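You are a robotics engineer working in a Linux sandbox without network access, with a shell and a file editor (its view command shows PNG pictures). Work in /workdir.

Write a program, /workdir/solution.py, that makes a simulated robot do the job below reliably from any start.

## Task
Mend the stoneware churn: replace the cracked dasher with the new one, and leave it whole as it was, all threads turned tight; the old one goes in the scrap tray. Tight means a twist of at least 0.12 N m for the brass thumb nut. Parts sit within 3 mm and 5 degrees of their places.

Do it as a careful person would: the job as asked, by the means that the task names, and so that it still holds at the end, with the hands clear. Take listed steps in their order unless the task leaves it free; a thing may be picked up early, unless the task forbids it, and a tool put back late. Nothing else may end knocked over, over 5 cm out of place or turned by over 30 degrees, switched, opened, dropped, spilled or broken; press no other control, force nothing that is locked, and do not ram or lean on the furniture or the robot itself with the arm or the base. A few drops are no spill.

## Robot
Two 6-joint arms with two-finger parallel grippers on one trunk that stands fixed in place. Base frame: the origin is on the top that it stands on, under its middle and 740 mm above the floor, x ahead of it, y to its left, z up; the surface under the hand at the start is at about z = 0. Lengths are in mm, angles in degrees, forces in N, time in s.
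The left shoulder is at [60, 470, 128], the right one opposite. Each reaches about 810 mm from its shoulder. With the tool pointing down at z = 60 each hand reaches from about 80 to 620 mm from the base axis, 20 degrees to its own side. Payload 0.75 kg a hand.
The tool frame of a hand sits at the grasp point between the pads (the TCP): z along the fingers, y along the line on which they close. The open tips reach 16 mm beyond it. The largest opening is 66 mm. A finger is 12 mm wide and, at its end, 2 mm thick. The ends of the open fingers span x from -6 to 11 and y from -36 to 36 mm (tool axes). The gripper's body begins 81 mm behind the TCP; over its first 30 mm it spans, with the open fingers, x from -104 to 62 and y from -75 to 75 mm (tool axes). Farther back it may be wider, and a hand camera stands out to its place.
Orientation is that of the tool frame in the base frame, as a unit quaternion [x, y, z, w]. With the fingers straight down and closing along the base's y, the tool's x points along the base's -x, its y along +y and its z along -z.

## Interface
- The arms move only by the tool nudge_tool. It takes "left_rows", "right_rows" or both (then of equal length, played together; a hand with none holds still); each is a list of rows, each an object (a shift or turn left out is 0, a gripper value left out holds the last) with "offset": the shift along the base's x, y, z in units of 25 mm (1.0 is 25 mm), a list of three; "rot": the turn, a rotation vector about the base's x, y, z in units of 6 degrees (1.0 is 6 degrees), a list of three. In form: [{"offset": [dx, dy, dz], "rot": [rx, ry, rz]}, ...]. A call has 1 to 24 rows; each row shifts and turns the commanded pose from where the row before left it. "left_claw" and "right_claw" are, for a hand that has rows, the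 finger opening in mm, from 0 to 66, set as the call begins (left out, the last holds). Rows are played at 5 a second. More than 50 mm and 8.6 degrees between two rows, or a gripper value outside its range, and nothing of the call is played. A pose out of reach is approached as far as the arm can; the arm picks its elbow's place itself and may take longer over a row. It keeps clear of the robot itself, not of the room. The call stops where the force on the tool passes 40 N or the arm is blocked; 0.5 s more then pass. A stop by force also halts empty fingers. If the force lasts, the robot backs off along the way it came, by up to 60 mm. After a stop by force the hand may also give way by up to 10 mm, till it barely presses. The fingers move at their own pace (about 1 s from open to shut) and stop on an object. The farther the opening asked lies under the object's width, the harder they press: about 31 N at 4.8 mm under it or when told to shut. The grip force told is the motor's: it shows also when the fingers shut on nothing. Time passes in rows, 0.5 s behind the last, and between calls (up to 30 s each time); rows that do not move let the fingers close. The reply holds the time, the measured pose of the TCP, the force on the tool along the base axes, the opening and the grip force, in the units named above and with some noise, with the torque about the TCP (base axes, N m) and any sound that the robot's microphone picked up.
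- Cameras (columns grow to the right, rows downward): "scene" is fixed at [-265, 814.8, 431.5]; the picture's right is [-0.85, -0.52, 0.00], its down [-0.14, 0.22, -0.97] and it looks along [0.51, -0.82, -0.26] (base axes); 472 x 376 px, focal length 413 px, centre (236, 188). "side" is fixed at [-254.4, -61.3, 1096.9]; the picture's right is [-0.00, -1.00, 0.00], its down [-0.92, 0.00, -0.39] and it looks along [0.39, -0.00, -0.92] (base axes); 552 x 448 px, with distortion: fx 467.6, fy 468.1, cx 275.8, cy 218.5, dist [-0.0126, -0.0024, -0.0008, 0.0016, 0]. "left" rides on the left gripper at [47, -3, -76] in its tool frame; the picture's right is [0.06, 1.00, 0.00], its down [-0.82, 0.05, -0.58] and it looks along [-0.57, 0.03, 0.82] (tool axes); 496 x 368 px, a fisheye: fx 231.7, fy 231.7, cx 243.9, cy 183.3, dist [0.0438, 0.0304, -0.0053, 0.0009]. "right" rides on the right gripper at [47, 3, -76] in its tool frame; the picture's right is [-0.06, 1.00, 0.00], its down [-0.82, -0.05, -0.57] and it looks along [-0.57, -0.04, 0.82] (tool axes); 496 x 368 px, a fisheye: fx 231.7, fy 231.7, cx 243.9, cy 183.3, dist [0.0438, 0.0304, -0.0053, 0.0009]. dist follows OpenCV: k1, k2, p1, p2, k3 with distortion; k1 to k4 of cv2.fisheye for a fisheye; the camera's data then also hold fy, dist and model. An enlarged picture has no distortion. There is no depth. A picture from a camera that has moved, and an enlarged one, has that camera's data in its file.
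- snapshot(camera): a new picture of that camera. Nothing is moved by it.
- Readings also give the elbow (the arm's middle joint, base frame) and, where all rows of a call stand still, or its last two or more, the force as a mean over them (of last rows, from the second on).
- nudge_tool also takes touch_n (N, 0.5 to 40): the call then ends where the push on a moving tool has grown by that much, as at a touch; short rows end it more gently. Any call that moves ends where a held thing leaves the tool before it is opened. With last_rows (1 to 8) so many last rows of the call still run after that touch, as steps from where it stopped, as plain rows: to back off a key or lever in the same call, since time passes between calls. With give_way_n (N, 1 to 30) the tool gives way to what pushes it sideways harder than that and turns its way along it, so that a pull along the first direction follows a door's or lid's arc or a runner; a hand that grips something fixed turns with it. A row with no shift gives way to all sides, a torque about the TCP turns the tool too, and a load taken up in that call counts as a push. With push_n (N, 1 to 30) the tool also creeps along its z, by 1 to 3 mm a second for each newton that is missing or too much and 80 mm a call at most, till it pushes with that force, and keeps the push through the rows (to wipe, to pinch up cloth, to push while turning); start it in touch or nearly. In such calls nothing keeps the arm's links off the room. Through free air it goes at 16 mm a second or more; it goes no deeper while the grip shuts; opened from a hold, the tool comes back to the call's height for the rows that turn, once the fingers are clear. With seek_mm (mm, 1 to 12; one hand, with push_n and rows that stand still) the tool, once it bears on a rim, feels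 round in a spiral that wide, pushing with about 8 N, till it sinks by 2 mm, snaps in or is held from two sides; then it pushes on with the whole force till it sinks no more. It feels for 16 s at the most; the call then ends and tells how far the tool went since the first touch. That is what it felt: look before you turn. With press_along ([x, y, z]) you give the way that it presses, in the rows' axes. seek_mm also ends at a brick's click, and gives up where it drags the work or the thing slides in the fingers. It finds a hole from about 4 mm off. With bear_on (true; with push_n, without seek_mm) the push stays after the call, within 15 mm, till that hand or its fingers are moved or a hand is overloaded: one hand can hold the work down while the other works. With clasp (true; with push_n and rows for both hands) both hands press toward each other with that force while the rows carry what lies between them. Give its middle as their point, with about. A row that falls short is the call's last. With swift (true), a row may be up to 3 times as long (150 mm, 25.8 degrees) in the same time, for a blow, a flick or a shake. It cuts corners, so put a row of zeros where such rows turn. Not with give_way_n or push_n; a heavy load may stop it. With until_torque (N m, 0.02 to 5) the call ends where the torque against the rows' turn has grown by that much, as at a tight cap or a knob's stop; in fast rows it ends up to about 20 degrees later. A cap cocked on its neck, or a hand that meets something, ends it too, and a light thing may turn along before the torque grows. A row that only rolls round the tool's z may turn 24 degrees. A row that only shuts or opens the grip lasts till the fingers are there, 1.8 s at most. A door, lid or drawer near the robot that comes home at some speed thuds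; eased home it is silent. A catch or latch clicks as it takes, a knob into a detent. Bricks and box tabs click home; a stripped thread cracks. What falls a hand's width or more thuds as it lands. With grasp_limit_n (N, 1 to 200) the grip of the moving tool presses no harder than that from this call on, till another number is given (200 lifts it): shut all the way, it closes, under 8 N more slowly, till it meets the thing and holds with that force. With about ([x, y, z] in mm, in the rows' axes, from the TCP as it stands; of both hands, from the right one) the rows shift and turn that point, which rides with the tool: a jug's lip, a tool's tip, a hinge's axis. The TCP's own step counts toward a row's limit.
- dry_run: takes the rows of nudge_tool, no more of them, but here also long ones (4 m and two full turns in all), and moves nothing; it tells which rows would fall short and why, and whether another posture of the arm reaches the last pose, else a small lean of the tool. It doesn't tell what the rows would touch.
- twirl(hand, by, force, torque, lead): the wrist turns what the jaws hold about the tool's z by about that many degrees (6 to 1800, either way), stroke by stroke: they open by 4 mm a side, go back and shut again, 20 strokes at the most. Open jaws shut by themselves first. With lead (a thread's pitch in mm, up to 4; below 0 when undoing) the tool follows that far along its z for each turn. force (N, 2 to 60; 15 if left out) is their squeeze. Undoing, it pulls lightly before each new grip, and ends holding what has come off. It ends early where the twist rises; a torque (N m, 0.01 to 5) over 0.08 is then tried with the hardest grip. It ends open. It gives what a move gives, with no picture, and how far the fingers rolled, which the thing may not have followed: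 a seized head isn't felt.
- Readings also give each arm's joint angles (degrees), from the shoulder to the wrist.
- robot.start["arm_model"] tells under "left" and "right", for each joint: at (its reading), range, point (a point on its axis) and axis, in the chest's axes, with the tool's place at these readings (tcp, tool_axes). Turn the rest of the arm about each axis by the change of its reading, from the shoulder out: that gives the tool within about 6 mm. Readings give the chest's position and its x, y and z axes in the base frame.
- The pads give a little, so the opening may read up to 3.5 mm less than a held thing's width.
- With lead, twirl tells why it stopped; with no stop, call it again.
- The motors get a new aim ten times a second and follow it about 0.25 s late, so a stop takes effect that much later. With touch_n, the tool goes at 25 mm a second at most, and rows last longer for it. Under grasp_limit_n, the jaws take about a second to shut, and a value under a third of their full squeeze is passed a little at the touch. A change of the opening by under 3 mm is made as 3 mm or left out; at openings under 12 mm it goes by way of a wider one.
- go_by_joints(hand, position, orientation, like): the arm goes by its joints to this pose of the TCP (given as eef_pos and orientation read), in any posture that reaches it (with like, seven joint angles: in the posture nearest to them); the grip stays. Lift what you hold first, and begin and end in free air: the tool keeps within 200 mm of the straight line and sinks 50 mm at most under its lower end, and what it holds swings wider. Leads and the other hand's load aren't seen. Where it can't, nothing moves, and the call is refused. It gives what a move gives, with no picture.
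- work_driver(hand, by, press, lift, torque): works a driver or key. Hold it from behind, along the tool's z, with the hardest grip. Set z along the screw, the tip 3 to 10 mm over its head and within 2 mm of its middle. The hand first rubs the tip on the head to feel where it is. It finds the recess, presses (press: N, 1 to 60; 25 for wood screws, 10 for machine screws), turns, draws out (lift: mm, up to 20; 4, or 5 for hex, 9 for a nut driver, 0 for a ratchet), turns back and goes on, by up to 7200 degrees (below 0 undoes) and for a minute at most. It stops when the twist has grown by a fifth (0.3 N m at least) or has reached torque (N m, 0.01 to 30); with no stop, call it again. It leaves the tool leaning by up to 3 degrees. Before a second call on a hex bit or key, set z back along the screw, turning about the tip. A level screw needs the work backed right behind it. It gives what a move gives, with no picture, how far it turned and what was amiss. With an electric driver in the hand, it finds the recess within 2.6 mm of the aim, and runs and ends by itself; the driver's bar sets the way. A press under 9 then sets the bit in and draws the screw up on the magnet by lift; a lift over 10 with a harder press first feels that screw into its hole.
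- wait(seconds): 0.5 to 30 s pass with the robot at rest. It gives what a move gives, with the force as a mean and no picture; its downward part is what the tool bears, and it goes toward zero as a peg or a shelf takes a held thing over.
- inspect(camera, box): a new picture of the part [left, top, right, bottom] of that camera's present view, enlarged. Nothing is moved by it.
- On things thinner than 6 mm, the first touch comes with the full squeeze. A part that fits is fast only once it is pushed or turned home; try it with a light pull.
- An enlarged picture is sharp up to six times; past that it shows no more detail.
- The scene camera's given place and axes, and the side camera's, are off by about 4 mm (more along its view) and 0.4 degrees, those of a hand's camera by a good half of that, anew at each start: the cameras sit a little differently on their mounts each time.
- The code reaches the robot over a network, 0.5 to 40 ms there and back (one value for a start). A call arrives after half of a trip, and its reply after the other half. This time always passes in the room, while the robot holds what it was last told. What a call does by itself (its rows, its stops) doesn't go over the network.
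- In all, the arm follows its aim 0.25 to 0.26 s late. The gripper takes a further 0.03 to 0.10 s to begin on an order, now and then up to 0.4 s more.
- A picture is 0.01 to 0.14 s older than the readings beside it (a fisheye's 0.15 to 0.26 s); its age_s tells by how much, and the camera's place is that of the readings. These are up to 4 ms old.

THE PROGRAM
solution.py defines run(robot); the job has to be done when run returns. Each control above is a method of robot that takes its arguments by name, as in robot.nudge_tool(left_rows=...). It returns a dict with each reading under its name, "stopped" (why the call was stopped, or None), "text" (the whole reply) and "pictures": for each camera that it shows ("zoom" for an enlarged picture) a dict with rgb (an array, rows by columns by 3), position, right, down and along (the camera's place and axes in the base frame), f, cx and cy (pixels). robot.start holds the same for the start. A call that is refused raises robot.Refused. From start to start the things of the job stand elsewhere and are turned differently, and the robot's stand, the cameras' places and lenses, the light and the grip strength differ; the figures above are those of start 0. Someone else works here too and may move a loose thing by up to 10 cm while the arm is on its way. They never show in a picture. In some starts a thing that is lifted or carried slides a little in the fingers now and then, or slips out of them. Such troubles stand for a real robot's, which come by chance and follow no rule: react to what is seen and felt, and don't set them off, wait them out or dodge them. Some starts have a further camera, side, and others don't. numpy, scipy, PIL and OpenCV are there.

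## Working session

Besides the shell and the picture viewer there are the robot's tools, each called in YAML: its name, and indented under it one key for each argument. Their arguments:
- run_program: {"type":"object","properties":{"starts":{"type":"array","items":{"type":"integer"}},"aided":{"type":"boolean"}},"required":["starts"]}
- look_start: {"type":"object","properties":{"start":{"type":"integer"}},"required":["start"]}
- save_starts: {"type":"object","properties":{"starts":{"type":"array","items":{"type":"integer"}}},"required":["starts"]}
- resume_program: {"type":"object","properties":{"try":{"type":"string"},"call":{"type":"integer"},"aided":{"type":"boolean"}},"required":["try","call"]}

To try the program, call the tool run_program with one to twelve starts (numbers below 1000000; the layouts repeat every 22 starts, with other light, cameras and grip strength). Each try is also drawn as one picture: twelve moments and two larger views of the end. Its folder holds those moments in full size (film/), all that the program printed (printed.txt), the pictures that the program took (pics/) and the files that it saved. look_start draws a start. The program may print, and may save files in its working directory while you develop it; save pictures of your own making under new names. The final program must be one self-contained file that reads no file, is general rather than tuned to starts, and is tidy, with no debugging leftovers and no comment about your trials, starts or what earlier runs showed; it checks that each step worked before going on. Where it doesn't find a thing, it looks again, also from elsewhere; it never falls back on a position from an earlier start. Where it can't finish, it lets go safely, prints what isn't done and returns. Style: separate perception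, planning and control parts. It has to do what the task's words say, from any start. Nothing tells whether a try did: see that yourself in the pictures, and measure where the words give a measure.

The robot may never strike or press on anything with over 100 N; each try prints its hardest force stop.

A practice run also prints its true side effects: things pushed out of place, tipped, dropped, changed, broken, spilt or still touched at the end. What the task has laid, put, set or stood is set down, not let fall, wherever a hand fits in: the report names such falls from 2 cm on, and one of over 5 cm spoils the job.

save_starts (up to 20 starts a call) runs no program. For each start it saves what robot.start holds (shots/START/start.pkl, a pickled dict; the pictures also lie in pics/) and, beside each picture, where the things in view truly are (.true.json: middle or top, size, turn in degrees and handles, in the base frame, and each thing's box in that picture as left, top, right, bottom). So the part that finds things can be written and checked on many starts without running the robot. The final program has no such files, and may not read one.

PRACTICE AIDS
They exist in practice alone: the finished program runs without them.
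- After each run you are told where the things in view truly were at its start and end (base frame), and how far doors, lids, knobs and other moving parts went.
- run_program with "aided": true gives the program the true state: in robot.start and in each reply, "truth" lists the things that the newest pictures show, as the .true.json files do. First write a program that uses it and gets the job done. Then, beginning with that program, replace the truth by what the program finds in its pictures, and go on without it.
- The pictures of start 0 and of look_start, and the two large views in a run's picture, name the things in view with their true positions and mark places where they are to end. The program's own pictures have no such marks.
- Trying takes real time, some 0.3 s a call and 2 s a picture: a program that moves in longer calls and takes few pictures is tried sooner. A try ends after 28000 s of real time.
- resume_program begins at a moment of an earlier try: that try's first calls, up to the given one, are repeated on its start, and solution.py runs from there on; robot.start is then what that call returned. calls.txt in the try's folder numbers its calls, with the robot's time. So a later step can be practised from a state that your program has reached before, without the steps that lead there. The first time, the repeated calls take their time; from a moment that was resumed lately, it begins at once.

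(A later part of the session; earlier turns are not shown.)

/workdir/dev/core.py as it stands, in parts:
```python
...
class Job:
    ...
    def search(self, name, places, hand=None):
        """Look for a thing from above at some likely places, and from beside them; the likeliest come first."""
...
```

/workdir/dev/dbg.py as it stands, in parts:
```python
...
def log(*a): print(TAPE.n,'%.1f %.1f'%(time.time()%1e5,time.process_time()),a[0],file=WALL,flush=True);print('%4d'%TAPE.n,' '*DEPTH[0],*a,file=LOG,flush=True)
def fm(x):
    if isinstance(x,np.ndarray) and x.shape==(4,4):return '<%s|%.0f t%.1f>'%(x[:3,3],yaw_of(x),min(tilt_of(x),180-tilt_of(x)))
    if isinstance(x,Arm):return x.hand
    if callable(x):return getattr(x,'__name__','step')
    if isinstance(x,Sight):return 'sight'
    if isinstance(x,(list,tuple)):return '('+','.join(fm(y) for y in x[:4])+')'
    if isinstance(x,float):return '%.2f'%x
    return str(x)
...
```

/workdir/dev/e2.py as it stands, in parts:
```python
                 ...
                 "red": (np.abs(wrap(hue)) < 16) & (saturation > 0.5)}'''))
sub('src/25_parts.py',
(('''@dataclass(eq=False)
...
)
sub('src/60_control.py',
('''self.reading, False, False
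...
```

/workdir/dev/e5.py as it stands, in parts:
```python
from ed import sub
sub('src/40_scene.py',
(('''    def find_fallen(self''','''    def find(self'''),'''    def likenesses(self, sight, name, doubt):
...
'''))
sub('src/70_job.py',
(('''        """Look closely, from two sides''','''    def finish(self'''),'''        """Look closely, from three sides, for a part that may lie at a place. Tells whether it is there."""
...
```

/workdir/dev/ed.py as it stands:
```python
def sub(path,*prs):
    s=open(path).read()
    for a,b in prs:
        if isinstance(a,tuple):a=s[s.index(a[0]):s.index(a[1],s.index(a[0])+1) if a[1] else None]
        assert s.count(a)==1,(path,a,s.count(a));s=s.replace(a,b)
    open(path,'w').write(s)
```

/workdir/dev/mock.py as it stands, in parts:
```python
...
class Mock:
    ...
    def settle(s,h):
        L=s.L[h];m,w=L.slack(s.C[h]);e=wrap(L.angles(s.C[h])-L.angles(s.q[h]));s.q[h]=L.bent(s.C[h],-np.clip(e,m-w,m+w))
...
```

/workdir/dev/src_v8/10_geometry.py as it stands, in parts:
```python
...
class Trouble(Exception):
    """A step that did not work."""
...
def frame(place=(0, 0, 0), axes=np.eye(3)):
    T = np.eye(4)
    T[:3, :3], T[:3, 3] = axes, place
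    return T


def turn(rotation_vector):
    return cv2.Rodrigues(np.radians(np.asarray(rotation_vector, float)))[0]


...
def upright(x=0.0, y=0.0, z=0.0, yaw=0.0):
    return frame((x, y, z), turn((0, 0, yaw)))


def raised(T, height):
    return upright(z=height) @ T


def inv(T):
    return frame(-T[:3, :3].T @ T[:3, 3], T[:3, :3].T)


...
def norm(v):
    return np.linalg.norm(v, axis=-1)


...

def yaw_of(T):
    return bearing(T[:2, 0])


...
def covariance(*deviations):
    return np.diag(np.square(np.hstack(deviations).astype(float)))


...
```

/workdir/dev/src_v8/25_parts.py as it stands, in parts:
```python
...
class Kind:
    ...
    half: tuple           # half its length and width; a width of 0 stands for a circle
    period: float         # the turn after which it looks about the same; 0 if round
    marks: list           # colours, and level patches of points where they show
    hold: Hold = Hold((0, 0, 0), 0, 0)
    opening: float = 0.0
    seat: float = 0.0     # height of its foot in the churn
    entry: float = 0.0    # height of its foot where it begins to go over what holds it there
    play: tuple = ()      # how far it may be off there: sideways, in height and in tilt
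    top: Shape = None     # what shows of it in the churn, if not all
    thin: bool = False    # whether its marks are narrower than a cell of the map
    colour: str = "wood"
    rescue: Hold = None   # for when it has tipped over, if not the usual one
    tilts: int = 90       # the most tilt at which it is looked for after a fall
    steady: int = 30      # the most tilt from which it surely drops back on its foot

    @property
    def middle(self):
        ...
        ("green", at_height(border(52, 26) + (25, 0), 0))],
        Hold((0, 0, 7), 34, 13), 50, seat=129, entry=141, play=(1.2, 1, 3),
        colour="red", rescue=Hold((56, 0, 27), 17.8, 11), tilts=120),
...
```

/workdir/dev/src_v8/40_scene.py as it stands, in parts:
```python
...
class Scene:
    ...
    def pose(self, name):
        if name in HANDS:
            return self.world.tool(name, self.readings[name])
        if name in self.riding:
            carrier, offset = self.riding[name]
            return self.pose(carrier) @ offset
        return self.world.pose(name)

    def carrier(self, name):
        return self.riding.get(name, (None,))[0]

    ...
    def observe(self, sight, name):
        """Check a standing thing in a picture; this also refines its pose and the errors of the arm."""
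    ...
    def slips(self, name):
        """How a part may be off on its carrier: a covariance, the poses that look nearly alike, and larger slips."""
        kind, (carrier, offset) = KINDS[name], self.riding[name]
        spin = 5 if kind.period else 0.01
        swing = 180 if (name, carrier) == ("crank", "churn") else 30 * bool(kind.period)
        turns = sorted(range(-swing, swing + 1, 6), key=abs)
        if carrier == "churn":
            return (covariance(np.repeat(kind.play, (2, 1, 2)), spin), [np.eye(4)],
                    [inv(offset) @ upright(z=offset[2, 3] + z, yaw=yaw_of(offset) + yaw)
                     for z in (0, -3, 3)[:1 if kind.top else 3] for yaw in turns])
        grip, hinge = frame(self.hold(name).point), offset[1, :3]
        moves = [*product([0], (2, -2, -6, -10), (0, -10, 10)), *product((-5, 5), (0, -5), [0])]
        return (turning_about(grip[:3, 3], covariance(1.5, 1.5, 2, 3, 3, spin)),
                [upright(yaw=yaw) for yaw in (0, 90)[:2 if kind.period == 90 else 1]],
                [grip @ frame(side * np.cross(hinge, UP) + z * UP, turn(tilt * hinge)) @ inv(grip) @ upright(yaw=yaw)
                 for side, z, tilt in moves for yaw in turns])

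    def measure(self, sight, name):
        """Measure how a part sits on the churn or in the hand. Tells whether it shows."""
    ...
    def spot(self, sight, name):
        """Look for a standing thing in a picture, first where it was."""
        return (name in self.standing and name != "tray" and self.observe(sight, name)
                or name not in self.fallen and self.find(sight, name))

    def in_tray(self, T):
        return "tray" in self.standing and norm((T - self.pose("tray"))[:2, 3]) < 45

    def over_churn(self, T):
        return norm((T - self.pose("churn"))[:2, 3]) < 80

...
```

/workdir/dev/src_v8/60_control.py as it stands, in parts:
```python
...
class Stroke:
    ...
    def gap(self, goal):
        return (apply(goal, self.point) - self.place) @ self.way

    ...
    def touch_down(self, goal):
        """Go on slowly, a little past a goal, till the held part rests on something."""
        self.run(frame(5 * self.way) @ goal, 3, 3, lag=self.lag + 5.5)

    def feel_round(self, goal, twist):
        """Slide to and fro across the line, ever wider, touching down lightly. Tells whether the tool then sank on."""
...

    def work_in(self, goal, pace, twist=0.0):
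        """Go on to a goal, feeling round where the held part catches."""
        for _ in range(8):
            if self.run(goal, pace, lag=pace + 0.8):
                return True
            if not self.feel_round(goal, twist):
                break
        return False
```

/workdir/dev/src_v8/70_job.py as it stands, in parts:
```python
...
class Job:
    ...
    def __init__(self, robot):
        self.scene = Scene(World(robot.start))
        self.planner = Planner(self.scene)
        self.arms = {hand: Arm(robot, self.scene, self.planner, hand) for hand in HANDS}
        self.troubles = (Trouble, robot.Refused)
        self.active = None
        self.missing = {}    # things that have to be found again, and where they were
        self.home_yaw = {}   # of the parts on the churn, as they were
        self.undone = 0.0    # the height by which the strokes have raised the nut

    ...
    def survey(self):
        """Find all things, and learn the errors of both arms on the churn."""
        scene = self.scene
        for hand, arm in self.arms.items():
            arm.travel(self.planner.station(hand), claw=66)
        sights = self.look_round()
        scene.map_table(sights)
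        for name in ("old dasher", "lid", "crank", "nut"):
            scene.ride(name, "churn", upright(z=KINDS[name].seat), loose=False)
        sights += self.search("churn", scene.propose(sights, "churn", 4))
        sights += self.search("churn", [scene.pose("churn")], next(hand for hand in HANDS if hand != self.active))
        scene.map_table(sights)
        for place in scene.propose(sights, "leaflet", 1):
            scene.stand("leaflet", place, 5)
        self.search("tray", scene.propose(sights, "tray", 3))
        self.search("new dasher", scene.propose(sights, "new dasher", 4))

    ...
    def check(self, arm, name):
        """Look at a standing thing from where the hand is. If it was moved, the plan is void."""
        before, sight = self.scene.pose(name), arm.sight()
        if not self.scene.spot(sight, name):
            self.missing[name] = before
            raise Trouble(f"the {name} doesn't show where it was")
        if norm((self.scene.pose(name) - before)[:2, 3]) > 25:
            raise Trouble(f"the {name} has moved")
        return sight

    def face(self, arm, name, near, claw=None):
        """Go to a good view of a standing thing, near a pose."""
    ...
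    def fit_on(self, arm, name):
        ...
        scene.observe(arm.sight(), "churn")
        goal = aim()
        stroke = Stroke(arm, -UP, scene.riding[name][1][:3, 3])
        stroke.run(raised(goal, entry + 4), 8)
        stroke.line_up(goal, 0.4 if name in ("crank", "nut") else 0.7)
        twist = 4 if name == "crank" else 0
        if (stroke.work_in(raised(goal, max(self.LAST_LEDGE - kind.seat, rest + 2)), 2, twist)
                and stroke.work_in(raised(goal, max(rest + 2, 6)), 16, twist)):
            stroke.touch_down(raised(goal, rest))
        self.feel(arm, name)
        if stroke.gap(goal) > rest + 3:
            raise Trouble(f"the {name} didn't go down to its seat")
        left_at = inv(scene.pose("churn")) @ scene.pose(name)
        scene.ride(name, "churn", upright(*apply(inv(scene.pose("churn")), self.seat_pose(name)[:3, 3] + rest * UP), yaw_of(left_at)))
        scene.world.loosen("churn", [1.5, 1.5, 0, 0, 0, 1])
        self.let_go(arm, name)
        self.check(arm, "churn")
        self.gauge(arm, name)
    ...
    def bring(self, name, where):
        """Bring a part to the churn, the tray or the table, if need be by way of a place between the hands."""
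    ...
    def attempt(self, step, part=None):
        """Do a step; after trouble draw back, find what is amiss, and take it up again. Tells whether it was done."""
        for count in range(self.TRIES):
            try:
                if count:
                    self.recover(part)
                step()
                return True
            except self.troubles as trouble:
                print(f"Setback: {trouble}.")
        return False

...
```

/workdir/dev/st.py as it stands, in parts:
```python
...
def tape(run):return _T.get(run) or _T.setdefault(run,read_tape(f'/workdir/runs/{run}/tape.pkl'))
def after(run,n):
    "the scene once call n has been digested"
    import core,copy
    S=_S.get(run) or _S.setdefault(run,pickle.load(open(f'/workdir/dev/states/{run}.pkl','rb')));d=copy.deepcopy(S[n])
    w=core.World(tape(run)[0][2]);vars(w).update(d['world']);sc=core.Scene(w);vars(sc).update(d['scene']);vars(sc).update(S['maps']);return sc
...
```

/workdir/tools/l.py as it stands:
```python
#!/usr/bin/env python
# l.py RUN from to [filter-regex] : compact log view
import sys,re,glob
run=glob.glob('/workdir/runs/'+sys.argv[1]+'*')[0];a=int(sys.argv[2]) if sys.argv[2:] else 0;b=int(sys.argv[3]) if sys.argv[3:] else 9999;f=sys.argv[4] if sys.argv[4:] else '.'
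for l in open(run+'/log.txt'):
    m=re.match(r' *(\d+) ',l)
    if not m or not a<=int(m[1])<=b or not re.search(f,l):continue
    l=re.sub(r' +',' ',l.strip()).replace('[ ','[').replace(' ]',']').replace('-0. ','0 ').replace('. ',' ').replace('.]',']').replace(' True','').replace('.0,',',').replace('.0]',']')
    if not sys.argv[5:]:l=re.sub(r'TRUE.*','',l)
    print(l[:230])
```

View /workdir/view/a.png

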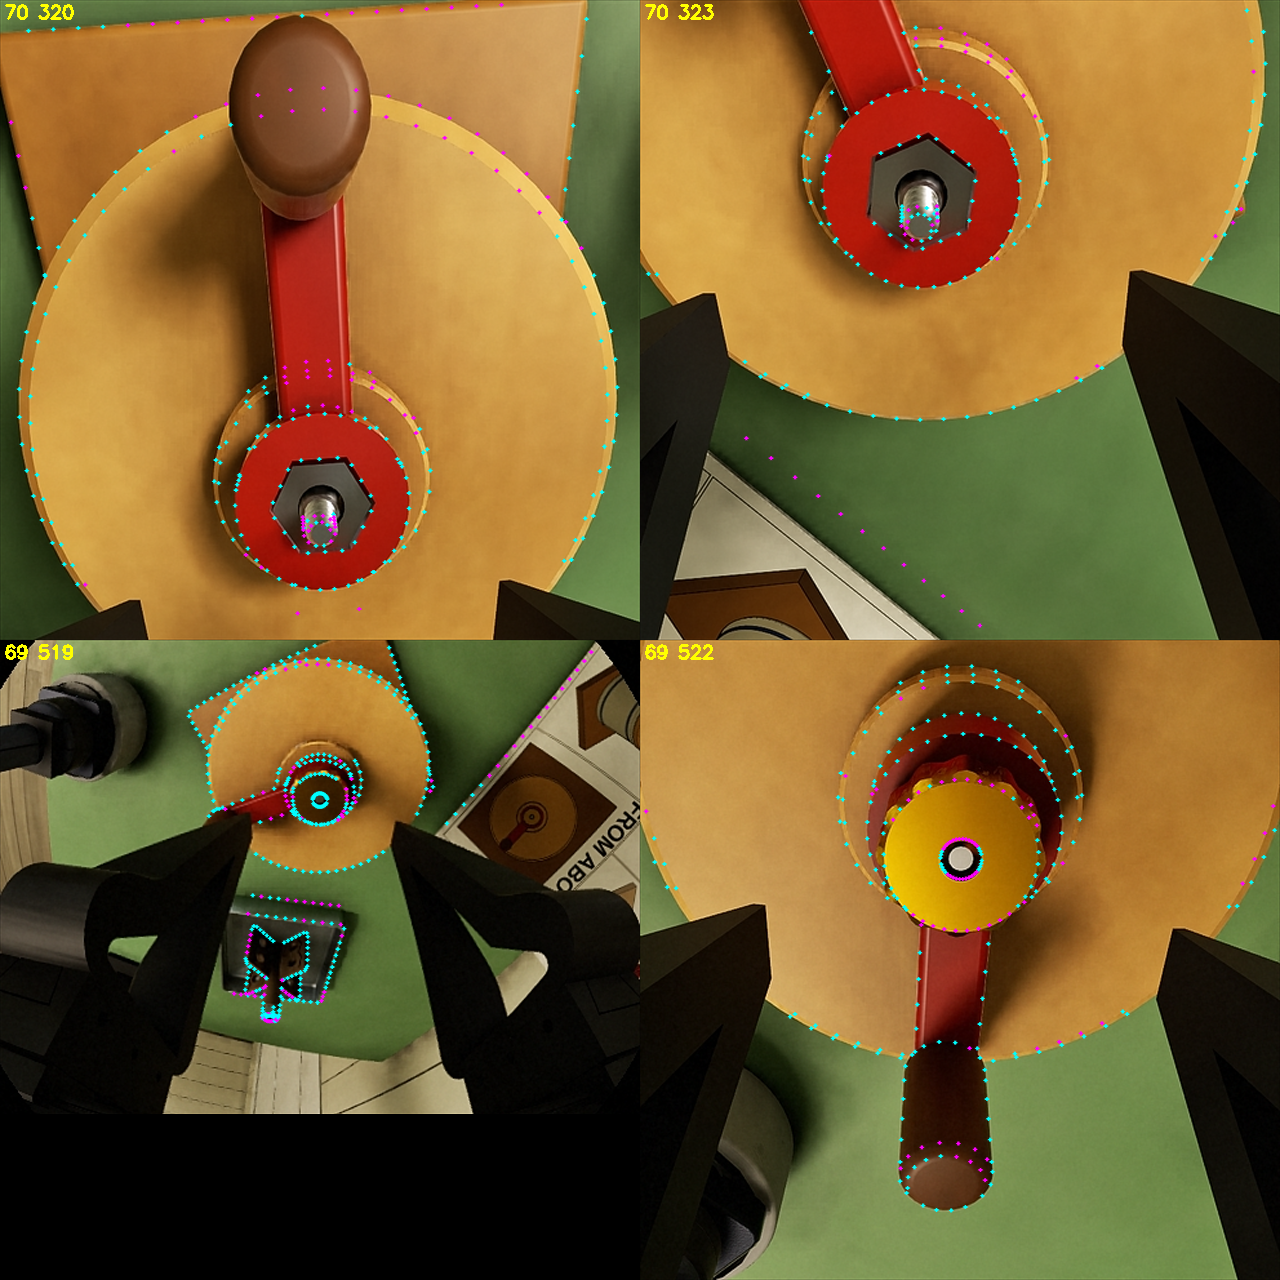

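```bash
cd /workdir/dev && cat > e1.py <<'EOF'
from ed import sub
sub('src/25_parts.py',
('''    top: Shape = None     # what shows''','''    droop: float = 0.0    # the tilt to which it sinks there by its own weight
    top: Shape = None     # what shows'''),
('''seat=129, entry=141, play=(1.2, 1, 3),''','''seat=129, entry=141, play=(1.2, 1, 3), droop=5,'''))
sub('src/40_scene.py',
('''            return (covariance(np.repeat(kind.play, (2, 1, 2)), spin), [np.eye(4)],
                    [inv(offset) @ upright(z=offset[2, 3] + z, yaw=yaw_of(offset) + yaw)
                     for z in (0, -3, 3)[:1 if kind.top else 3] for yaw in turns])
''','''            poses = [inv(offset) @ upright(z=offset[2, 3] + z, yaw=yaw_of(offset) + yaw) @ frame(axes=turn((0, kind.droop, 0)))
                     for z in (0, -3, 3)[:1 if kind.top else 3] for yaw in turns]
            return covariance(np.repeat(kind.play, (2, 1, 2)), spin), [np.eye(4)] + poses[:bool(kind.droop)], poses
'''))
sub('src/60_control.py',
('''    def work_in(self, goal, pace, twist=0.0):''','''    def settle(self, goal, twist):
        """Touch down at a goal, feeling round if the held part comes to rest short of it."""
        for _ in range(3):
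            self.touch_down(goal)
            if self.gap(goal) < 3 or not self.feel_round(goal, twist):
                return

    def work_in(self, goal, pace, twist=0.0):'''))
sub('src/70_job.py',
('''        self.home_yaw = {}   # of''','''        self.missed_at = {}  # the same for all that went missing in the present step
        self.home_yaw = {}   # of'''),
('''        """Look at a standing thing from where the hand is. If it was moved, the plan is void."""
        before, sight = self.scene.pose(name), arm.sight()
        if not self.scene.spot(sight, name):
            self.missing[name] = before
            raise Trouble(f"the {name} doesn't show where it was")
        if norm((self.scene.pose(name) - before)[:2, 3]) > 25:
''','''        """Look at a standing thing from where the hand is. If it was moved, the plan is void.

        A thing that was missed before and then found in the same place merely shows badly from here.
        """
        before, sight = self.scene.pose(name), arm.sight()
        if not self.scene.spot(sight, name) and not (name in self.missed_at and apart(self.scene.pose(name), self.missed_at[name]) < 8):
            self.missing[name] = self.missed_at[name] = before
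            raise Trouble(f"the {name} doesn't show where it was")
        if apart(self.scene.pose(name), before) > 25:
'''),
('''            stroke.touch_down(raised(goal, rest))
''','''            stroke.settle(raised(goal, rest), twist)
'''),
('''        scene = self.scene
        self.bring("crank", "churn")
''','''        scene = self.scene
        if scene.carrier("nut") != "churn":
            self.bring("crank", "churn")
'''),
('''Tells whether it was done."""
''','''Tells whether it was done."""
        self.missed_at.clear()
'''))
sub('src/10_geometry.py',
('''def yaw_of(T):''','''def apart(A, B):
    """The distance between two poses, as seen from above."""
    return norm((A - B)[:2, 3])


def yaw_of(T):'''))
sub('src/40_scene.py',
('norm((T - self.pose("tray"))[:2, 3]) < 45','apart(T, self.pose("tray")) < 45'),
('norm((T - self.pose("churn"))[:2, 3]) < 80','apart(T, self.pose("churn")) < 80'))
EOF
python e1.py && python build.py dbg.py tape.py && cat > t_cr.py <<'EOF'
# all crank-on-churn measures of recorded runs, redone with the present code
import re,glob,sys,time
from st import *
for run in sys.argv[1:]:
    for l in open(f'/workdir/runs/{run}/log.txt'):
        m=re.match(r' *(\d+) +# measure crank (\w+) m (\S+) s (\S+).*off (<.*>)',l)
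        if not m:continue
        n=int(m[1])
        try:sc=after(run,n-1)
        except KeyError:continue
        if sc.carrier('crank')!='churn' or tape(run)[n][0] not in('snapshot','inspect'):continue
        s=sight(run,n,sc)
        if tape(run)[n][0]=='snapshot':sc.observe(s,'churn')
        t=time.time();r=sc.measure(s,'crank')
        print(run[-2:],n,'was',m[3],m[5],'now',r,fm(sc.riding['crank'][1]),'%.1fs'%(time.time()-t))
EOF
export OMP_NUM_THREADS=1 OPENBLAS_NUM_THREADS=1; python t_cr.py 071_start70 071_start69 071_start66
```

```text
70 33 was 0.80 <[ -0.   -0.2 129.4]|0 t2.0> now True <[ -0.2  -0.1 129.8]|0 t2.9> 0.1s
70 35 was 0.85 <[ -0.4   0.1 129.5]|-0 t2.6> now True <[ -0.4   0.1 129.5]|-0 t2.6> 0.1s
70 37 was 0.87 <[ -0.2   0.3 129.4]|0 t2.6> now True <[ -0.2   0.3 129.4]|0 t2.6> 0.1s
70 102 was 0.94 <[ -0.9  -0.5 129.7]|0 t5.1> now True <[ -0.9  -0.5 129.7]|0 t5.1> 0.1s
70 105 was 0.92 <[ -0.9  -0.4 130.3]|1 t5.2> now True <[ -0.9  -0.4 130.3]|1 t5.2> 0.1s
70 320 was 0.92 <[  0.2  -0.9 131.1]|-179 t5.8> now True <[  0.1  -0.9 131.1]|1 t6.2> 0.1s
70 323 was 1.00 <[  0.3  -0.7 131.1]|2 t5.6> now True <[  0.3  -0.7 131.1]|2 t5.6> 3.0s
70 339 was 0.89 <[  0.9  -1.3 131.5]|9 t6.0> now True <[  0.9  -1.3 131.5]|9 t6.0> 0.1s
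70 344 was 0.93 <[  0.8  -1.  130.9]|9 t6.2> now True <[  0.8  -1.  130.9]|9 t6.2> 0.1s
70 380 was 0.91 <[  0.5  -0.6 130.4]|9 t6.0> now True <[  0.5  -0.6 130.4]|9 t6.0> 0.1s
70 385 was 0.93 <[  0.5  -0.8 130.7]|10 t5.6> now True <[  0.5  -0.8 130.7]|10 t5.6> 0.1s
70 396 was 0.93 <[  0.4  -0.5 130.7]|1 t5.8> now True <[  0.4  -0.5 130.6]|1 t5.8> 0.1s
70 416 was 0.91 <[  0.5  -0.5 131. ]|1 t5.7> now True <[  0.5  -0.5 131. ]|1 t5.8> 0.1s
70 495 was 0.83 <[ -0.9  -0.9 131.2]|-2 t4.9> now True <[ -0.9  -0.9 131.2]|-2 t4.9> 2.5s
70 497 was 0.85 <[  0.5  -0.7 130. ]|-2 t2.8> now True <[  0.5  -0.7 130.1]|-2 t2.7> 0.0s
69 34 was 0.91 <[ -0.1   0.  129.1]|0 t2.5> now True <[ -0.1   0.  129.1]|0 t2.5> 0.0s
69 36 was 0.86 <[ -0.1   0.2 129.1]|0 t3.6> now True <[ -0.3   0.2 129.1]|0 t4.7> 0.0s
69 38 was 0.96 <[  0.1  -0.  129.2]|0 t3.3> now True <[  0.1  -0.  129.3]|0 t3.4> 0.0s
69 99 was 0.95 <[  0.4   0.3 129.4]|0 t5.1> now True <[  0.4   0.3 129.4]|0 t5.1> 0.0s
69 102 was 0.93 <[  0.3   0.2 130.1]|0 t6.0> now True <[  0.3   0.2 130.1]|0 t6.0> 0.0s
69 402 was 0.95 <[  0.1   0.5 130.6]|7 t6.2> now True <[  0.1   0.5 130.6]|7 t6.2> 0.1s
69 405 was 0.94 <[  0.1   0.6 130.4]|7 t6.1> now True <[  0.1   0.6 130.4]|7 t6.1> 0.0s
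69 415 was 0.94 <[  0.2   0.5 130.6]|-1 t6.1> now True <[  0.2   0.5 130.6]|-1 t6.1> 0.0s
69 435 was 0.92 <[  0.1   0.5 130.2]|-1 t5.9> now True <[  0.1   0.5 130.2]|-1 t5.9> 0.0s
69 519 was 0.78 <[ -0.8   0.9 133.1]|-5 t3.2> now True <[ -0.9   0.9 133.3]|-5 t3.9> 2.6s
69 522 was 0.87 <[ -0.6   1.6 130.4]|-4 t3.7> now True <[ -0.6   1.6 130.4]|-4 t3.7> 0.0s
69 535 was 0.88 <[ -1.3   0.4 130.3]|-4 t3.7> now True <[ -1.3   0.4 130.3]|-4 t3.7> 0.0s
69 538 was 0.89 <[ -0.7   0.6 130. ]|-4 t3.3> now True <[ -0.7   0.6 129.9]|-4 t3.3> 0.0s
69 549 was 0.90 <[ -0.3   0.1 129.9]|1 t3.2> now True <[ -0.3   0.1 129.9]|1 t3.2> 0.0s
69 551 was 0.92 <[ -0.3   0.1 129.8]|1 t3.2> now True <[ -0.3   0.1 129.8]|1 t3.2> 0.0s
66 34 was 0.76 <[  0.1   0.6 128.6]|-1 t0.9> now True <[ -0.3   0.5 129. ]|-0 t3.3> 2.9s
66 36 was 0.82 <[  0.2   0.4 128.5]|-0 t2.4> now True <[  0.    0.4 128.8]|-0 t3.2> 0.0s
66 38 was 0.82 <[  0.4  -0.1 128.7]|0 t2.5> now True <[  0.3  -0.1 128.7]|0 t2.9> 0.0s
66 101 was 0.86 <[  0.6  -0.2 128.6]|0 t4.5> now True <[  0.5  -0.2 128.8]|0 t5.0> 0.0s
66 104 was 0.89 <[  0.2  -0.1 129.8]|0 t5.5> now True <[  0.2  -0.1 129.9]|0 t5.6> 0.0s
```

```bash
cd /workdir && python tools/l.py 071_start67 0 9999 '(# \w+ (new dasher|crank)|fit_on|take_hold . |roll <.*op 33)' | cut -c1-190
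```

```text
31 # observe new dasher m 0.87 s 1.00 <[45.4 -145 0]|136 t0.1> d [1.3 -1.7 0 0 0 -0.2]
31 # find new dasher m 0.87 s 1.00 <[45.4 -145 0]|136 t0.1>
34 # measure crank m 0.82 s 0.61 <[212.2 89.2 128.8]|-96 t2.2> d [-0.1 0.2 -0.2 -0.2 2.1 -0.2] off <[-0.1 0.2 128.8]|-0 t2.1>
36 # measure crank m 0.83 s 0.77 <[213 89.4 128.9]|-97 t2.7> d [0.1 -0.1 0.2 -0.3 0.5 -0.2] off <[0.1 0.1 129]|-0 t2.6>
38 # measure crank m 0.88 s 0.64 <[213.1 89.8 128.9]|-96 t2.9> d [0.1 -0.1 0 0.8 0.2 0.4] off <[0.1 -0.1 128.9]|-0 t2.8>
98 # measure crank m 0.91 s 1.00 <[213.1 91 129]|-96 t5.4> d [0.3 -0.1 0.1 0.2 2.5 -0.1] off <[0.4 -0.2 129.1]|-0 t5.2>
101 # measure crank m 0.89 s 1.00 <[213.2 91.3 129.9]|-96 t6.0> d [-0.5 0.1 0.9 0.3 0.6 0.2] off <[0 -0.1 130]|0 t5.9>
112 # measure crank m 0.84 s 0.83 <[212.5 90.2 175.3]|-96 t6.3> d [0.2 -0.2 0.3 -0.4 0.1 -0.4] off <[1.9 0.2 19.6]|180 t5.4>
115 # measure crank m 0.92 s 0.83 <[358.6 510.4 48.2]|8 t0.3> d [0.1 0 -0.1 0.1 0.1 -0] off <[1.9 0.2 19.7]|180 t5.6>
123 # observe crank m 0.91 s 1.00 <[361.5 510.8 0]|7 t0.0> d [-0.1 -0.1 0 0 0 -0.2]
189 # observe new dasher m 0.77 s 1.00 <[38.6 -139.3 0]|136 t0.1> d [1.5 0.5 0 0 0 -0.3]
193 # observe new dasher m 0.72 s 0.90 <[38.8 -139.3 0]|136 t0.1> d [-0.1 -0.1 0 0 0 -0.1]
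205 # measure new dasher m 1.00 s 0.72 <[38.1 -140 53.9]|-135 t0.1> d [0.8 0.5 -0.1 -0.1 -0.3 89.6] off <[30.4 -0.1 80.9]|-136 t19.6>
205 > fit_on left new dasher
209 # measure new dasher m 0.91 s 0.71 <[216.6 98 165.6]|-96 t0.6> d [-0.3 -0.3 -0.1 -0.1 0.2 0] off <[30.7 -0.1 80.8]|-136 t19.8>
353 # measure new dasher m 0.69 s 0.81 <[218.2 93.7 30.2]|-137 t0.4> d [0.3 0 0.2 -0.1 0.2 -40.3] off <[0.3 0 30.2]|-40 t0.2>
369 > fit_on left lid
372 # measure new dasher m 0.72 s 0.86 <[218.1 93.6 30.2]|-137 t0.4> d [0.1 -0.1 0 0 0 0.1] off <[0.4 -0.2 30.2]|-40 t0.2>
399 # observe crank m 0.88 s 1.00 <[359.8 511.7 -0]|7 t0.0> d [0.1 0.2 0 0 0 -0.1]
403 # observe crank m 0.88 s 1.00 <[359.9 511.7 -0]|7 t0.0> d [0.1 0 0 0 0 -0]
413 # measure crank m 0.91 s 0.83 <[359.3 513.2 52.3]|6 t0.1> d [-0.1 1 0.3 0.1 0.4 -1.2] off <[1.7 0.1 18.8]|-179 t0.8>
413 > fit_on left crank
416 # measure new dasher m 0.77 s 0.71 <[218.2 93.2 30.3]|-137 t0.4> d [-0.4 0.2 0.1 -0.1 0.1 -0.2] off <[0.2 0.2 30.3]|-40 t0.3>
418 # measure crank m 0.82 s 0.83 <[217.9 90.8 166.5]|-137 t0.2> d [-0.1 0 0.1 0.1 0 0.1] off <[1.7 0.1 18.8]|-179 t0.8>
437 # measure crank m 0.89 s 1.00 <[218.8 92.4 129.8]|-137 t5.8> d [0.1 0.3 0.8 0.5 5.7 -0.5] off <[1.1 0.5 129.8]|-41 t5.8>
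440 # measure crank m 0.90 s 1.00 <[218.7 92.4 129.6]|-137 t5.8> d [0.1 0 -0.2 -0.1 -0.1 0] off <[1.2 0.4 129.6]|-41 t5.7>
446  l roll <[218 92 150.2]|89 t0.4> F [-1 3 0] Tz -0.05 op 33.6
447  l roll <[218.1 91.9 150.1]|84 t0.4> F [1 -4 3] Tz 0.04 op 33.6
451 # measure crank m 0.88 s 1.00 <[218.6 92.7 129.8]|-96 t6.2> d [0.2 -0.9 0.2 -0.8 0.4 0.4] off <[0.8 0.2 129.8]|0 t6.1>
466 > fit_on left nut
469 # measure crank m 0.93 s 0.59 <[218.6 93 130.1]|-96 t6.3> d [-0.3 0 0.3 -0.6 0.1 0] off <[0.5 0.2 130.1]|0 t6.2>
536 # measure crank m 0.85 s 0.88 <[219.1 94.8 130.1]|-97 t4.3> d [-0.1 0.6 0.1 0.5 -2 -1] off <[0.4 0.8 130.2]|-1 t4.2>
538 # measure crank m 0.86 s 0.86 <[219.2 94.5 129.4]|-96 t3.5> d [0.3 0.1 -0.7 0.4 -0.7 0.3] off <[0.6 0.9 129.4]|-0 t3.4>
```

```bash
cd /workdir && python tools/l.py 071_start67 205 353 | cut -c1-130 | awk 'NR<50 || NR%3==0'
```

```text
205 # measure new dasher m 1.00 s 0.72 <[38.1 -140 53.9]|-135 t0.1> d [0.8 0.5 -0.1 -0.1 -0.3 89.6] off <[30.4 -0.1 80.9]|-136 t19
205 > fit_on left new dasher
205 > regard left churn <[219.3 93.1 263.3]|126 t19.6>
205 > face left churn <[219.3 93.1 263.3]|126 t19.6> None
206  l travel <[51.9 35.1 262.5]|125 t19.4> F [-2 -12 2] Tz -0.14 op 20.9
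207 # observe churn m 0.94 s 0.76 <[218.4 94.6 -0]|-96 t0.2> d [-0.1 -0.1 0 0 0 -0.1]
207 < regard sight
208  l travel <[218.1 96.1 252.1]|126 t19.2> F [-4 8 -4] Tz 0.04 op 20.9
209 # measure new dasher m 0.91 s 0.71 <[216.6 98 165.6]|-96 t0.6> d [-0.3 -0.3 -0.1 -0.1 0.2 0] off <[30.7 -0.1 80.8]|-136 t19.8>
210 # observe churn m 0.98 s 0.24 <[218.3 94 -0]|-96 t0.2> d [0.5 0 0 0 0 -0.3]
211  l s5.2 <[219.1 93.9 243.4]|126 t19.4> [0 0 4] gap 0.0 [0.4 -1.7] lag 0.0 push -2
212  l s0.0 <[219.8 92 241.9]|126 t19.8> [0 0 4] gap 125.5 [-0.3 0.8] lag 0.0 push -2
213  l s0.0 <[219.5 93 240.1]|126 t19.2> [-1 5 -2] gap 123.7 [0.2 -1] lag 0.0 push -7
214  l s0.0 <[219.7 92.1 240.3]|126 t19.5> [0 0 2] gap 123.9 [0 0.4] lag 0.0 push -3
215  l s2.0 <[218.9 92.5 236.3]|125 t19.1> [1 -3 4] gap 26.9 [1.1 -0.6] lag 0.0 push -2
216  l s2.0 <[219.1 92.6 233.8]|125 t19.2> [0 -2 5] gap 24.4 [0.6 -0.6] lag 0.0 push -0
217  l s2.0 <[219.7 92.4 231.1]|126 t19.1> [0 -1 4] gap 21.7 [0.1 -0.4] lag 0.0 push -1
218  l s2.0 <[220.5 91.5 228.3]|125 t19.5> [0 -1 6] gap 18.9 [-1.2 0.8] lag 0.0 push 0
219  l s2.0 <[220.7 91.2 228.2]|125 t19.7> [2 -4 14] gap 18.8 [-1.7 1.2] lag 1.9 push 7
220  l relax <[220.4 91.1 228.3]|125 t19.7> F [1 1 -1] Tz 0.02 op 20.9
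221  l s-1.0 <[221.3 90.3 230]|125 t20.1> [-2 8 -6] gap 20.5 [-3.1 2.2] lag 0.0 push -13 aim [-4 1.1]
222  l s0.9 <[217.6 91 229.4]|125 t19.4> [0 2 -3] gap 20.0 [1.6 0.9] lag 0.4 push -10 aim [0.6 0.1]
223  l s0.9 <[219.8 89.9 229.4]|126 t20.1> [1 -3 5] gap 19.9 [-1.5 2.7] lag 1.2 push -1 aim [-3.2 3]
224  l s0.9 <[219 91.2 227.8]|125 t19.8> [3 -9 8] gap 18.4 [-0.8 0.8] lag 0.6 push 2 aim [-0.9 -1.3]
225  l s0.9 <[219.8 90.1 228.2]|125 t20.1> [1 -3 9] gap 18.8 [-1.7 2.4] lag 1.8 push 2 aim [-1.1 3.6]
226  l s0.9 <[220 91.3 228]|125 t20.0> [1 -5 5] gap 18.6 [-1.8 1] lag 2.5 push -1 aim [-3.1 -1]
227  l s-1.0 <[217.3 92.1 227.8]|126 t19.5> [-1 7 -5] gap 18.4 [1.6 -0.1] lag 0.0 push -11 aim [0.7 2.4]
228  l s-1.0 <[220.3 90.3 229.2]|125 t20.3> [-2 3 -1] gap 19.7 [-2.4 2.4] lag 0.0 push -7 aim [-4.2 0.9]
229  l s0.9 <[218.5 91.3 228.5]|126 t19.8> [-1 2 -1] gap 19.1 [0.2 1] lag 0.2 push -7 aim [0.9 0.2]
230  l s0.9 <[220.1 88.6 227.7]|125 t20.7> [1 -8 10] gap 18.3 [-2.4 4.6] lag 0.4 push 4 aim [-3.5 3]
231  l s0.9 <[218.5 90.7 227.6]|125 t20.2> [0 -6 7] gap 18.2 [-0.9 1.6] lag 1.1 push 1 aim [-0.6 -1.5]
232  l s0.9 <[219.2 89.3 227.4]|125 t20.7> [0 -5 10] gap 18.0 [-2.1 3.6] lag 1.9 push 4 aim [-1.3 3.9]
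233  l s0.9 <[219.3 90.4 227.2]|125 t20.6> [1 -7 8] gap 17.8 [-2 2.4] lag 2.5 push 2 aim [-3 -1.3]
234  l s-1.0 <[216.3 92.9 227.3]|125 t19.4> [-3 7 -6] gap 18.0 [2.2 -1.5] lag 0.0 push -13 aim [0.8 2.7]
235  l s-1.0 <[219.2 91.5 228.2]|125 t20.2> [-2 4 -1] gap 18.8 [-2.2 0.3] lag 0.0 push -7 aim [-4.4 0.6]
236  l s-1.0 <[217.1 92.3 228.4]|125 t19.8> [-1 7 -5] gap 19.0 [1 -0.6] lag 0.0 push -12 aim [1.2 0.3]
237  l s-1.0 <[218.9 89.6 229.6]|125 t20.7> [-1 4 -2] gap 20.2 [-1.7 3.2] lag 0.0 push -9 aim [-3.8 3]
238  l s0.9 <[219.1 92.4 228.9]|125 t20.1> [0 0 -1] gap 19.5 [-2 -0.8] lag 0.2 push -8 aim [-0.3 -1.6]
239  l s0.9 <[218 90.5 227.9]|125 t20.3> [0 -3 3] gap 18.5 [-0.5 1.9] lag 0.1 push -3 aim [-1.6 4.1]
240  l s0.9 <[217.3 90.7 227.2]|125 t20.5> [2 -10 9] gap 17.8 [-0.5 1.4] lag 0.3 push 3 aim [-2.9 -1.7]
241  l s0.9 <[217.1 89.1 226.5]|125 t20.9> [2 -7 12] gap 17.0 [-0.2 3.7] lag 0.5 push 6 aim [0.8 3.1]
242  l s2.0 <[218.7 90 226.4]|125 t20.7> [0 -5 12] gap 17.0 [-0.8 3.4] lag 1.9 push 5 aim [-0.9 2.4]
243  l relax <[218.7 90.2 226.3]|125 t20.8> F [2 -10 9] Tz 0.07 op 19.7
244  l s-1.0 <[220.2 90.9 226.6]|125 t21.0> [1 -4 2] gap 17.1 [-2.9 2.7] lag 0.0 push -4 aim [-3.2 3.3]
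245  l s-1.0 <[219.2 91 226.2]|126 t20.7> [0 3 -4] gap 16.8 [-0.7 2.8] lag 0.0 push -11 aim [1.4 2.3]
246  l s-1.0 <[220.7 89.1 227.3]|126 t21.2> [-2 3 -1] gap 17.8 [-2.5 5.5] lag 0.0 push -8 aim [-2.4 5.2]
247  l s0.9 <[219.5 89.9 226.6]|126 t20.8> [0 -1 0] gap 17.1 [-0.7 4.4] lag 0.2 push -7 aim [-0.1 0.9]
248  l s0.9 <[219.4 89.9 226.4]|126 t21.2> [3 -4 12] gap 17.0 [-1 4.9] lag 1.0 push 6 aim [-0.3 5.8]
249  l s0.9 <[219.6 90.1 226.4]|126 t21.3> [1 -4 6] gap 17.0 [-1.3 4.9] lag 1.9 push -1 aim [-2.2 1.2]
251  l s-1.0 <[219.3 91 226.7]|126 t21.2> [-1 2 0] gap 17.2 [-1.1 3.6] lag 0.0 push -6 aim [-3.4 3.1]
254  l s0.9 <[218.7 91 226.1]|126 t21.0> [1 -2 8] gap 16.6 [-0.2 3.4] lag 2.1 push 2 aim [0.2 0.8]
257  l s-1.0 <[217.8 90.8 226.2]|125 t20.9> [-2 10 -4] gap 16.8 [0.7 3.3] lag 0.0 push -10 aim [1.6 5]
260  l s0.9 <[220.1 90 226.4]|125 t21.5> [-1 0 4] gap 17.0 [-2.7 4.4] lag 0.8 push -2 aim [-3 5.2]
263  l s0.9 <[220 90.8 225.7]|126 t21.4> [3 -7 10] gap 16.3 [-2.2 3.8] lag 2.7 push 4 aim [-2.1 0.6]
266  l s-1.0 <[217.3 92.4 225.5]|125 t20.6> [0 7 -5] gap 16.1 [0.9 1] lag 0.0 push -11 aim [2.3 2.8]
269  l s0.9 <[217.7 90 225.7]|125 t21.3> [-1 0 6] gap 16.3 [-0.2 4.3] lag 0.9 push -0 aim [-1.1 6.6]
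272  l s-1.0 <[219.1 91.1 225.5]|125 t21.2> [-4 5 -4] gap 16.1 [-2 2.6] lag 0.0 push -10 aim [-3.9 2.2]
275  l s0.9 <[217.5 91.4 226.2]|125 t20.6> [0 4 -5] gap 16.8 [0.2 1.7] lag 0.0 push -11 aim [1.2 0.5]
278  l s0.9 <[217.9 88.8 225.2]|125 t21.4> [2 -4 11] gap 15.8 [-0.6 5.4] lag 1.7 push 5 aim [1.5 6.1]
281  l s2.0 <[217 91.3 225.2]|125 t20.4> [-3 8 1] gap 15.8 [1.5 1.9] lag 2.2 push -5 aim [-0.1 2.9]
284  l s-1.0 <[219.7 90.1 226.4]|125 t21.0> [-1 7 -6] gap 16.9 [-2.1 3.6] lag 0.0 push -12 aim [-2.4 3.5]
287  l s0.9 <[217.4 91.1 225.1]|125 t20.5> [2 -3 5] gap 15.6 [0.7 2.2] lag 1.4 push -2 aim [0.7 1.1]
290  l s-1.0 <[216.2 91.2 224.9]|125 t20.7> [0 3 -4] gap 15.4 [1.3 1.9] lag 0.0 push -10 aim [2.3 4.8]
293  l s0.9 <[218 89.3 225]|125 t21.6> [0 1 7] gap 15.6 [-1.9 4.4] lag 1.0 push 0 aim [-1.9 5.4]
296  l s-1.0 <[217.1 90.3 224.6]|125 t21.1> [-1 7 -5] gap 15.1 [-0.8 2.6] lag 0.0 push -12 aim [-1.4 1.1]
299  l s-1.0 <[216.7 90.2 225.3]|125 t20.6> [-1 5 -6] gap 15.8 [0.6 2.5] lag 0.0 push -12 aim [2.8 2.8]
302  l s0.9 <[217.3 88.5 225.3]|125 t21.1> [2 0 6] gap 15.9 [-0.4 5] lag 0.4 push 0 aim [0 6.6]
305  l s0.9 <[217.4 88.4 224.5]|125 t21.4> [-2 -3 7] gap 15.1 [-0.9 5.3] lag 2.3 push 1 aim [-3 2.7]
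308  l s-1.0 <[217.3 89.9 225.2]|125 t20.4> [0 7 -6] gap 15.8 [0.2 2.7] lag 0.0 push -12 aim [1.6 0.7]
311  l s0.9 <[217.8 89.1 224.9]|125 t20.6> [2 -2 8] gap 15.4 [-0.1 4] lag 0.6 push 2 aim [2.4 5.9]
314  l s0.9 <[218.3 88 224.7]|125 t21.1> [1 -3 12] gap 15.3 [-1.2 5.6] lag 3.1 push 6 aim [-3 5.2]
317  l s0.9 <[218.8 91.3 224.8]|125 t20.3> [-2 4 -1] gap 15.3 [-1.3 1] lag 0.1 push -7 aim [-0.9 0.1]
320  l s0.9 <[218.2 88.2 224.3]|125 t20.9> [5 -6 11] gap 14.8 [-1.1 5.1] lag 2.3 push 5 aim [3.6 3.5]
323  l s-1.0 <[218.1 88.7 225.2]|125 t21.0> [-1 5 0] gap 15.7 [-1.4 4.3] lag 0.0 push -6 aim [-1 7.1]
326  l s0.9 <[217.2 88.1 224.3]|125 t21.0> [1 -5 4] gap 14.9 [-0.8 4.8] lag 1.0 push -2 aim [-3.3 1.6]
329  l s-1.0 <[218.1 89.4 224.1]|125 t20.7> [0 1 0] gap 14.7 [-0.7 3.6] lag 0.0 push -7 aim [2.8 0.7]
332  l s-1.0 <[217.7 89.2 224.4]|125 t20.5> [-1 11 -4] gap 14.9 [-0.1 3.6] lag 0.0 push -10 aim [2 7]
335  l s0.9 <[218.9 89 225.4]|125 t21.1> [1 -2 4] gap 16.0 [-3 3.6] lag 0.0 push -2 aim [-4 4.6]
338  l s2.0 <[218.5 90.3 217.6]|125 t20.0> [0 0 4] gap 8.2 [-0.3 2.1] lag 0.0 push -3 aim [0.1 2.2]
341  l s2.0 <[218.2 90.9 208]|125 t20.2> [1 -1 4] gap -1.4 [0 1.8] lag 0.0 push -2 aim [0.1 2.2]
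344  l s16.0 <[219 91 155.1]|125 t19.8> [1 3 6] gap 32.7 [-0.6 1.1] lag 0.0 push -1 aim [0.1 2.2]
347  l s3.2 <[219.4 90.9 121.3]|125 t19.3> [1 3 6] gap -1.1 [-0.5 0.7] lag 0.0 push -1 aim [0.1 2.2]
349 > let_go left new dasher
352 # observe churn m 0.93 s 0.66 <[218.3 94.1 -0]|-96 t0.1> d [-0.1 0 0 0 0 -0]
353 > attempt step lid
```

```bash
cd /workdir && cat > tools/fr.py <<'EOF'
import sys,glob,re
for run in sorted(sum([glob.glob('/workdir/runs/'+a+'*') for a in sys.argv[1:]],[])):
    out=[];cur=None
    try:L=open(run+'/log.txt').read().split('\n')
    except FileNotFoundError:continue
    for l in L:
        m=re.search(r'> fit_on \w+ (.*)',l)
        if m:cur=[m[1].split()[-1],0,0,''];out.append(cur)
        elif re.search(r'> let_go|! fit_on',l):
            if cur and '!' in l:cur[3]='!'
            cur=None
        elif cur and re.search(r's(-1.0|0.9) ',l):cur[1]+=1
        elif cur and ' relax ' in l:cur[2]+=1
    print(run.split('/')[-1],' '.join('%s:%d/%d%s'%tuple(c) for c in out))
EOF
python tools/fr.py 070 071
```

```text
070_start22 dasher:0/0 lid:0/0 crank:4/1 nut:0/0
070_start38 
070_start39 dasher:0/0 lid:0/0 crank:0/0 nut:0/0
070_start40 dasher:0/0 lid:24/1 crank:7/1 nut:0/0
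070_start41 dasher:6/1 lid:6/1 crank:0/0 nut:0/0
070_start43 dasher:0/0 lid:0/0 crank:0/0 nut:0/0
070_start46 dasher:4/1 lid:10/2 crank:0/0 nut:0/0
070_start48 dasher:6/1 lid:9/1 crank:60/1
070_start53 dasher:0/0 lid:4/1 crank:5/1 nut:0/0
070_start56 dasher:0/0! dasher:0/0 lid:3/1 crank:46/1 nut:0/0
070_start58 dasher:0/0 lid:6/1 crank:0/0 nut:0/0
070_start59 dasher:0/0 lid:17/1 crank:22/1 nut:0/0
071_start60 dasher:0/0 lid:0/0 crank:7/1 nut:0/0
071_start61 dasher:110/6 lid:0/0 crank:5/1 nut:0/0
071_start62 dasher:0/0 lid:0/0 crank:6/1 nut:0/0
071_start63 dasher:0/0 lid:0/0 lid:8/1! lid:12/2 crank:0/0 nut:5/1
071_start64 dasher:0/0 lid:0/0 crank:0/0 nut:0/0
071_start65 dasher:0/0 lid:9/1! lid:0/0! lid:0/0! lid:0/0 crank:0/0 nut:10/1
071_start66 dasher:0/0 lid:0/0 crank:0/0!
071_start67 dasher:111/3 lid:0/0 crank:0/0 nut:0/0
071_start68 dasher:0/0 lid:23/1 crank:0/0 nut:0/0
071_start69 dasher:0/0 lid:0/0! lid:0/0! lid:0/0 crank:25/3 nut:7/1
071_start70 dasher:0/0 lid:0/0 crank:6/1 crank:3/1 nut:0/0
071_start71 dasher:0/0 lid:0/0 crank:0/0 nut:0/0
```

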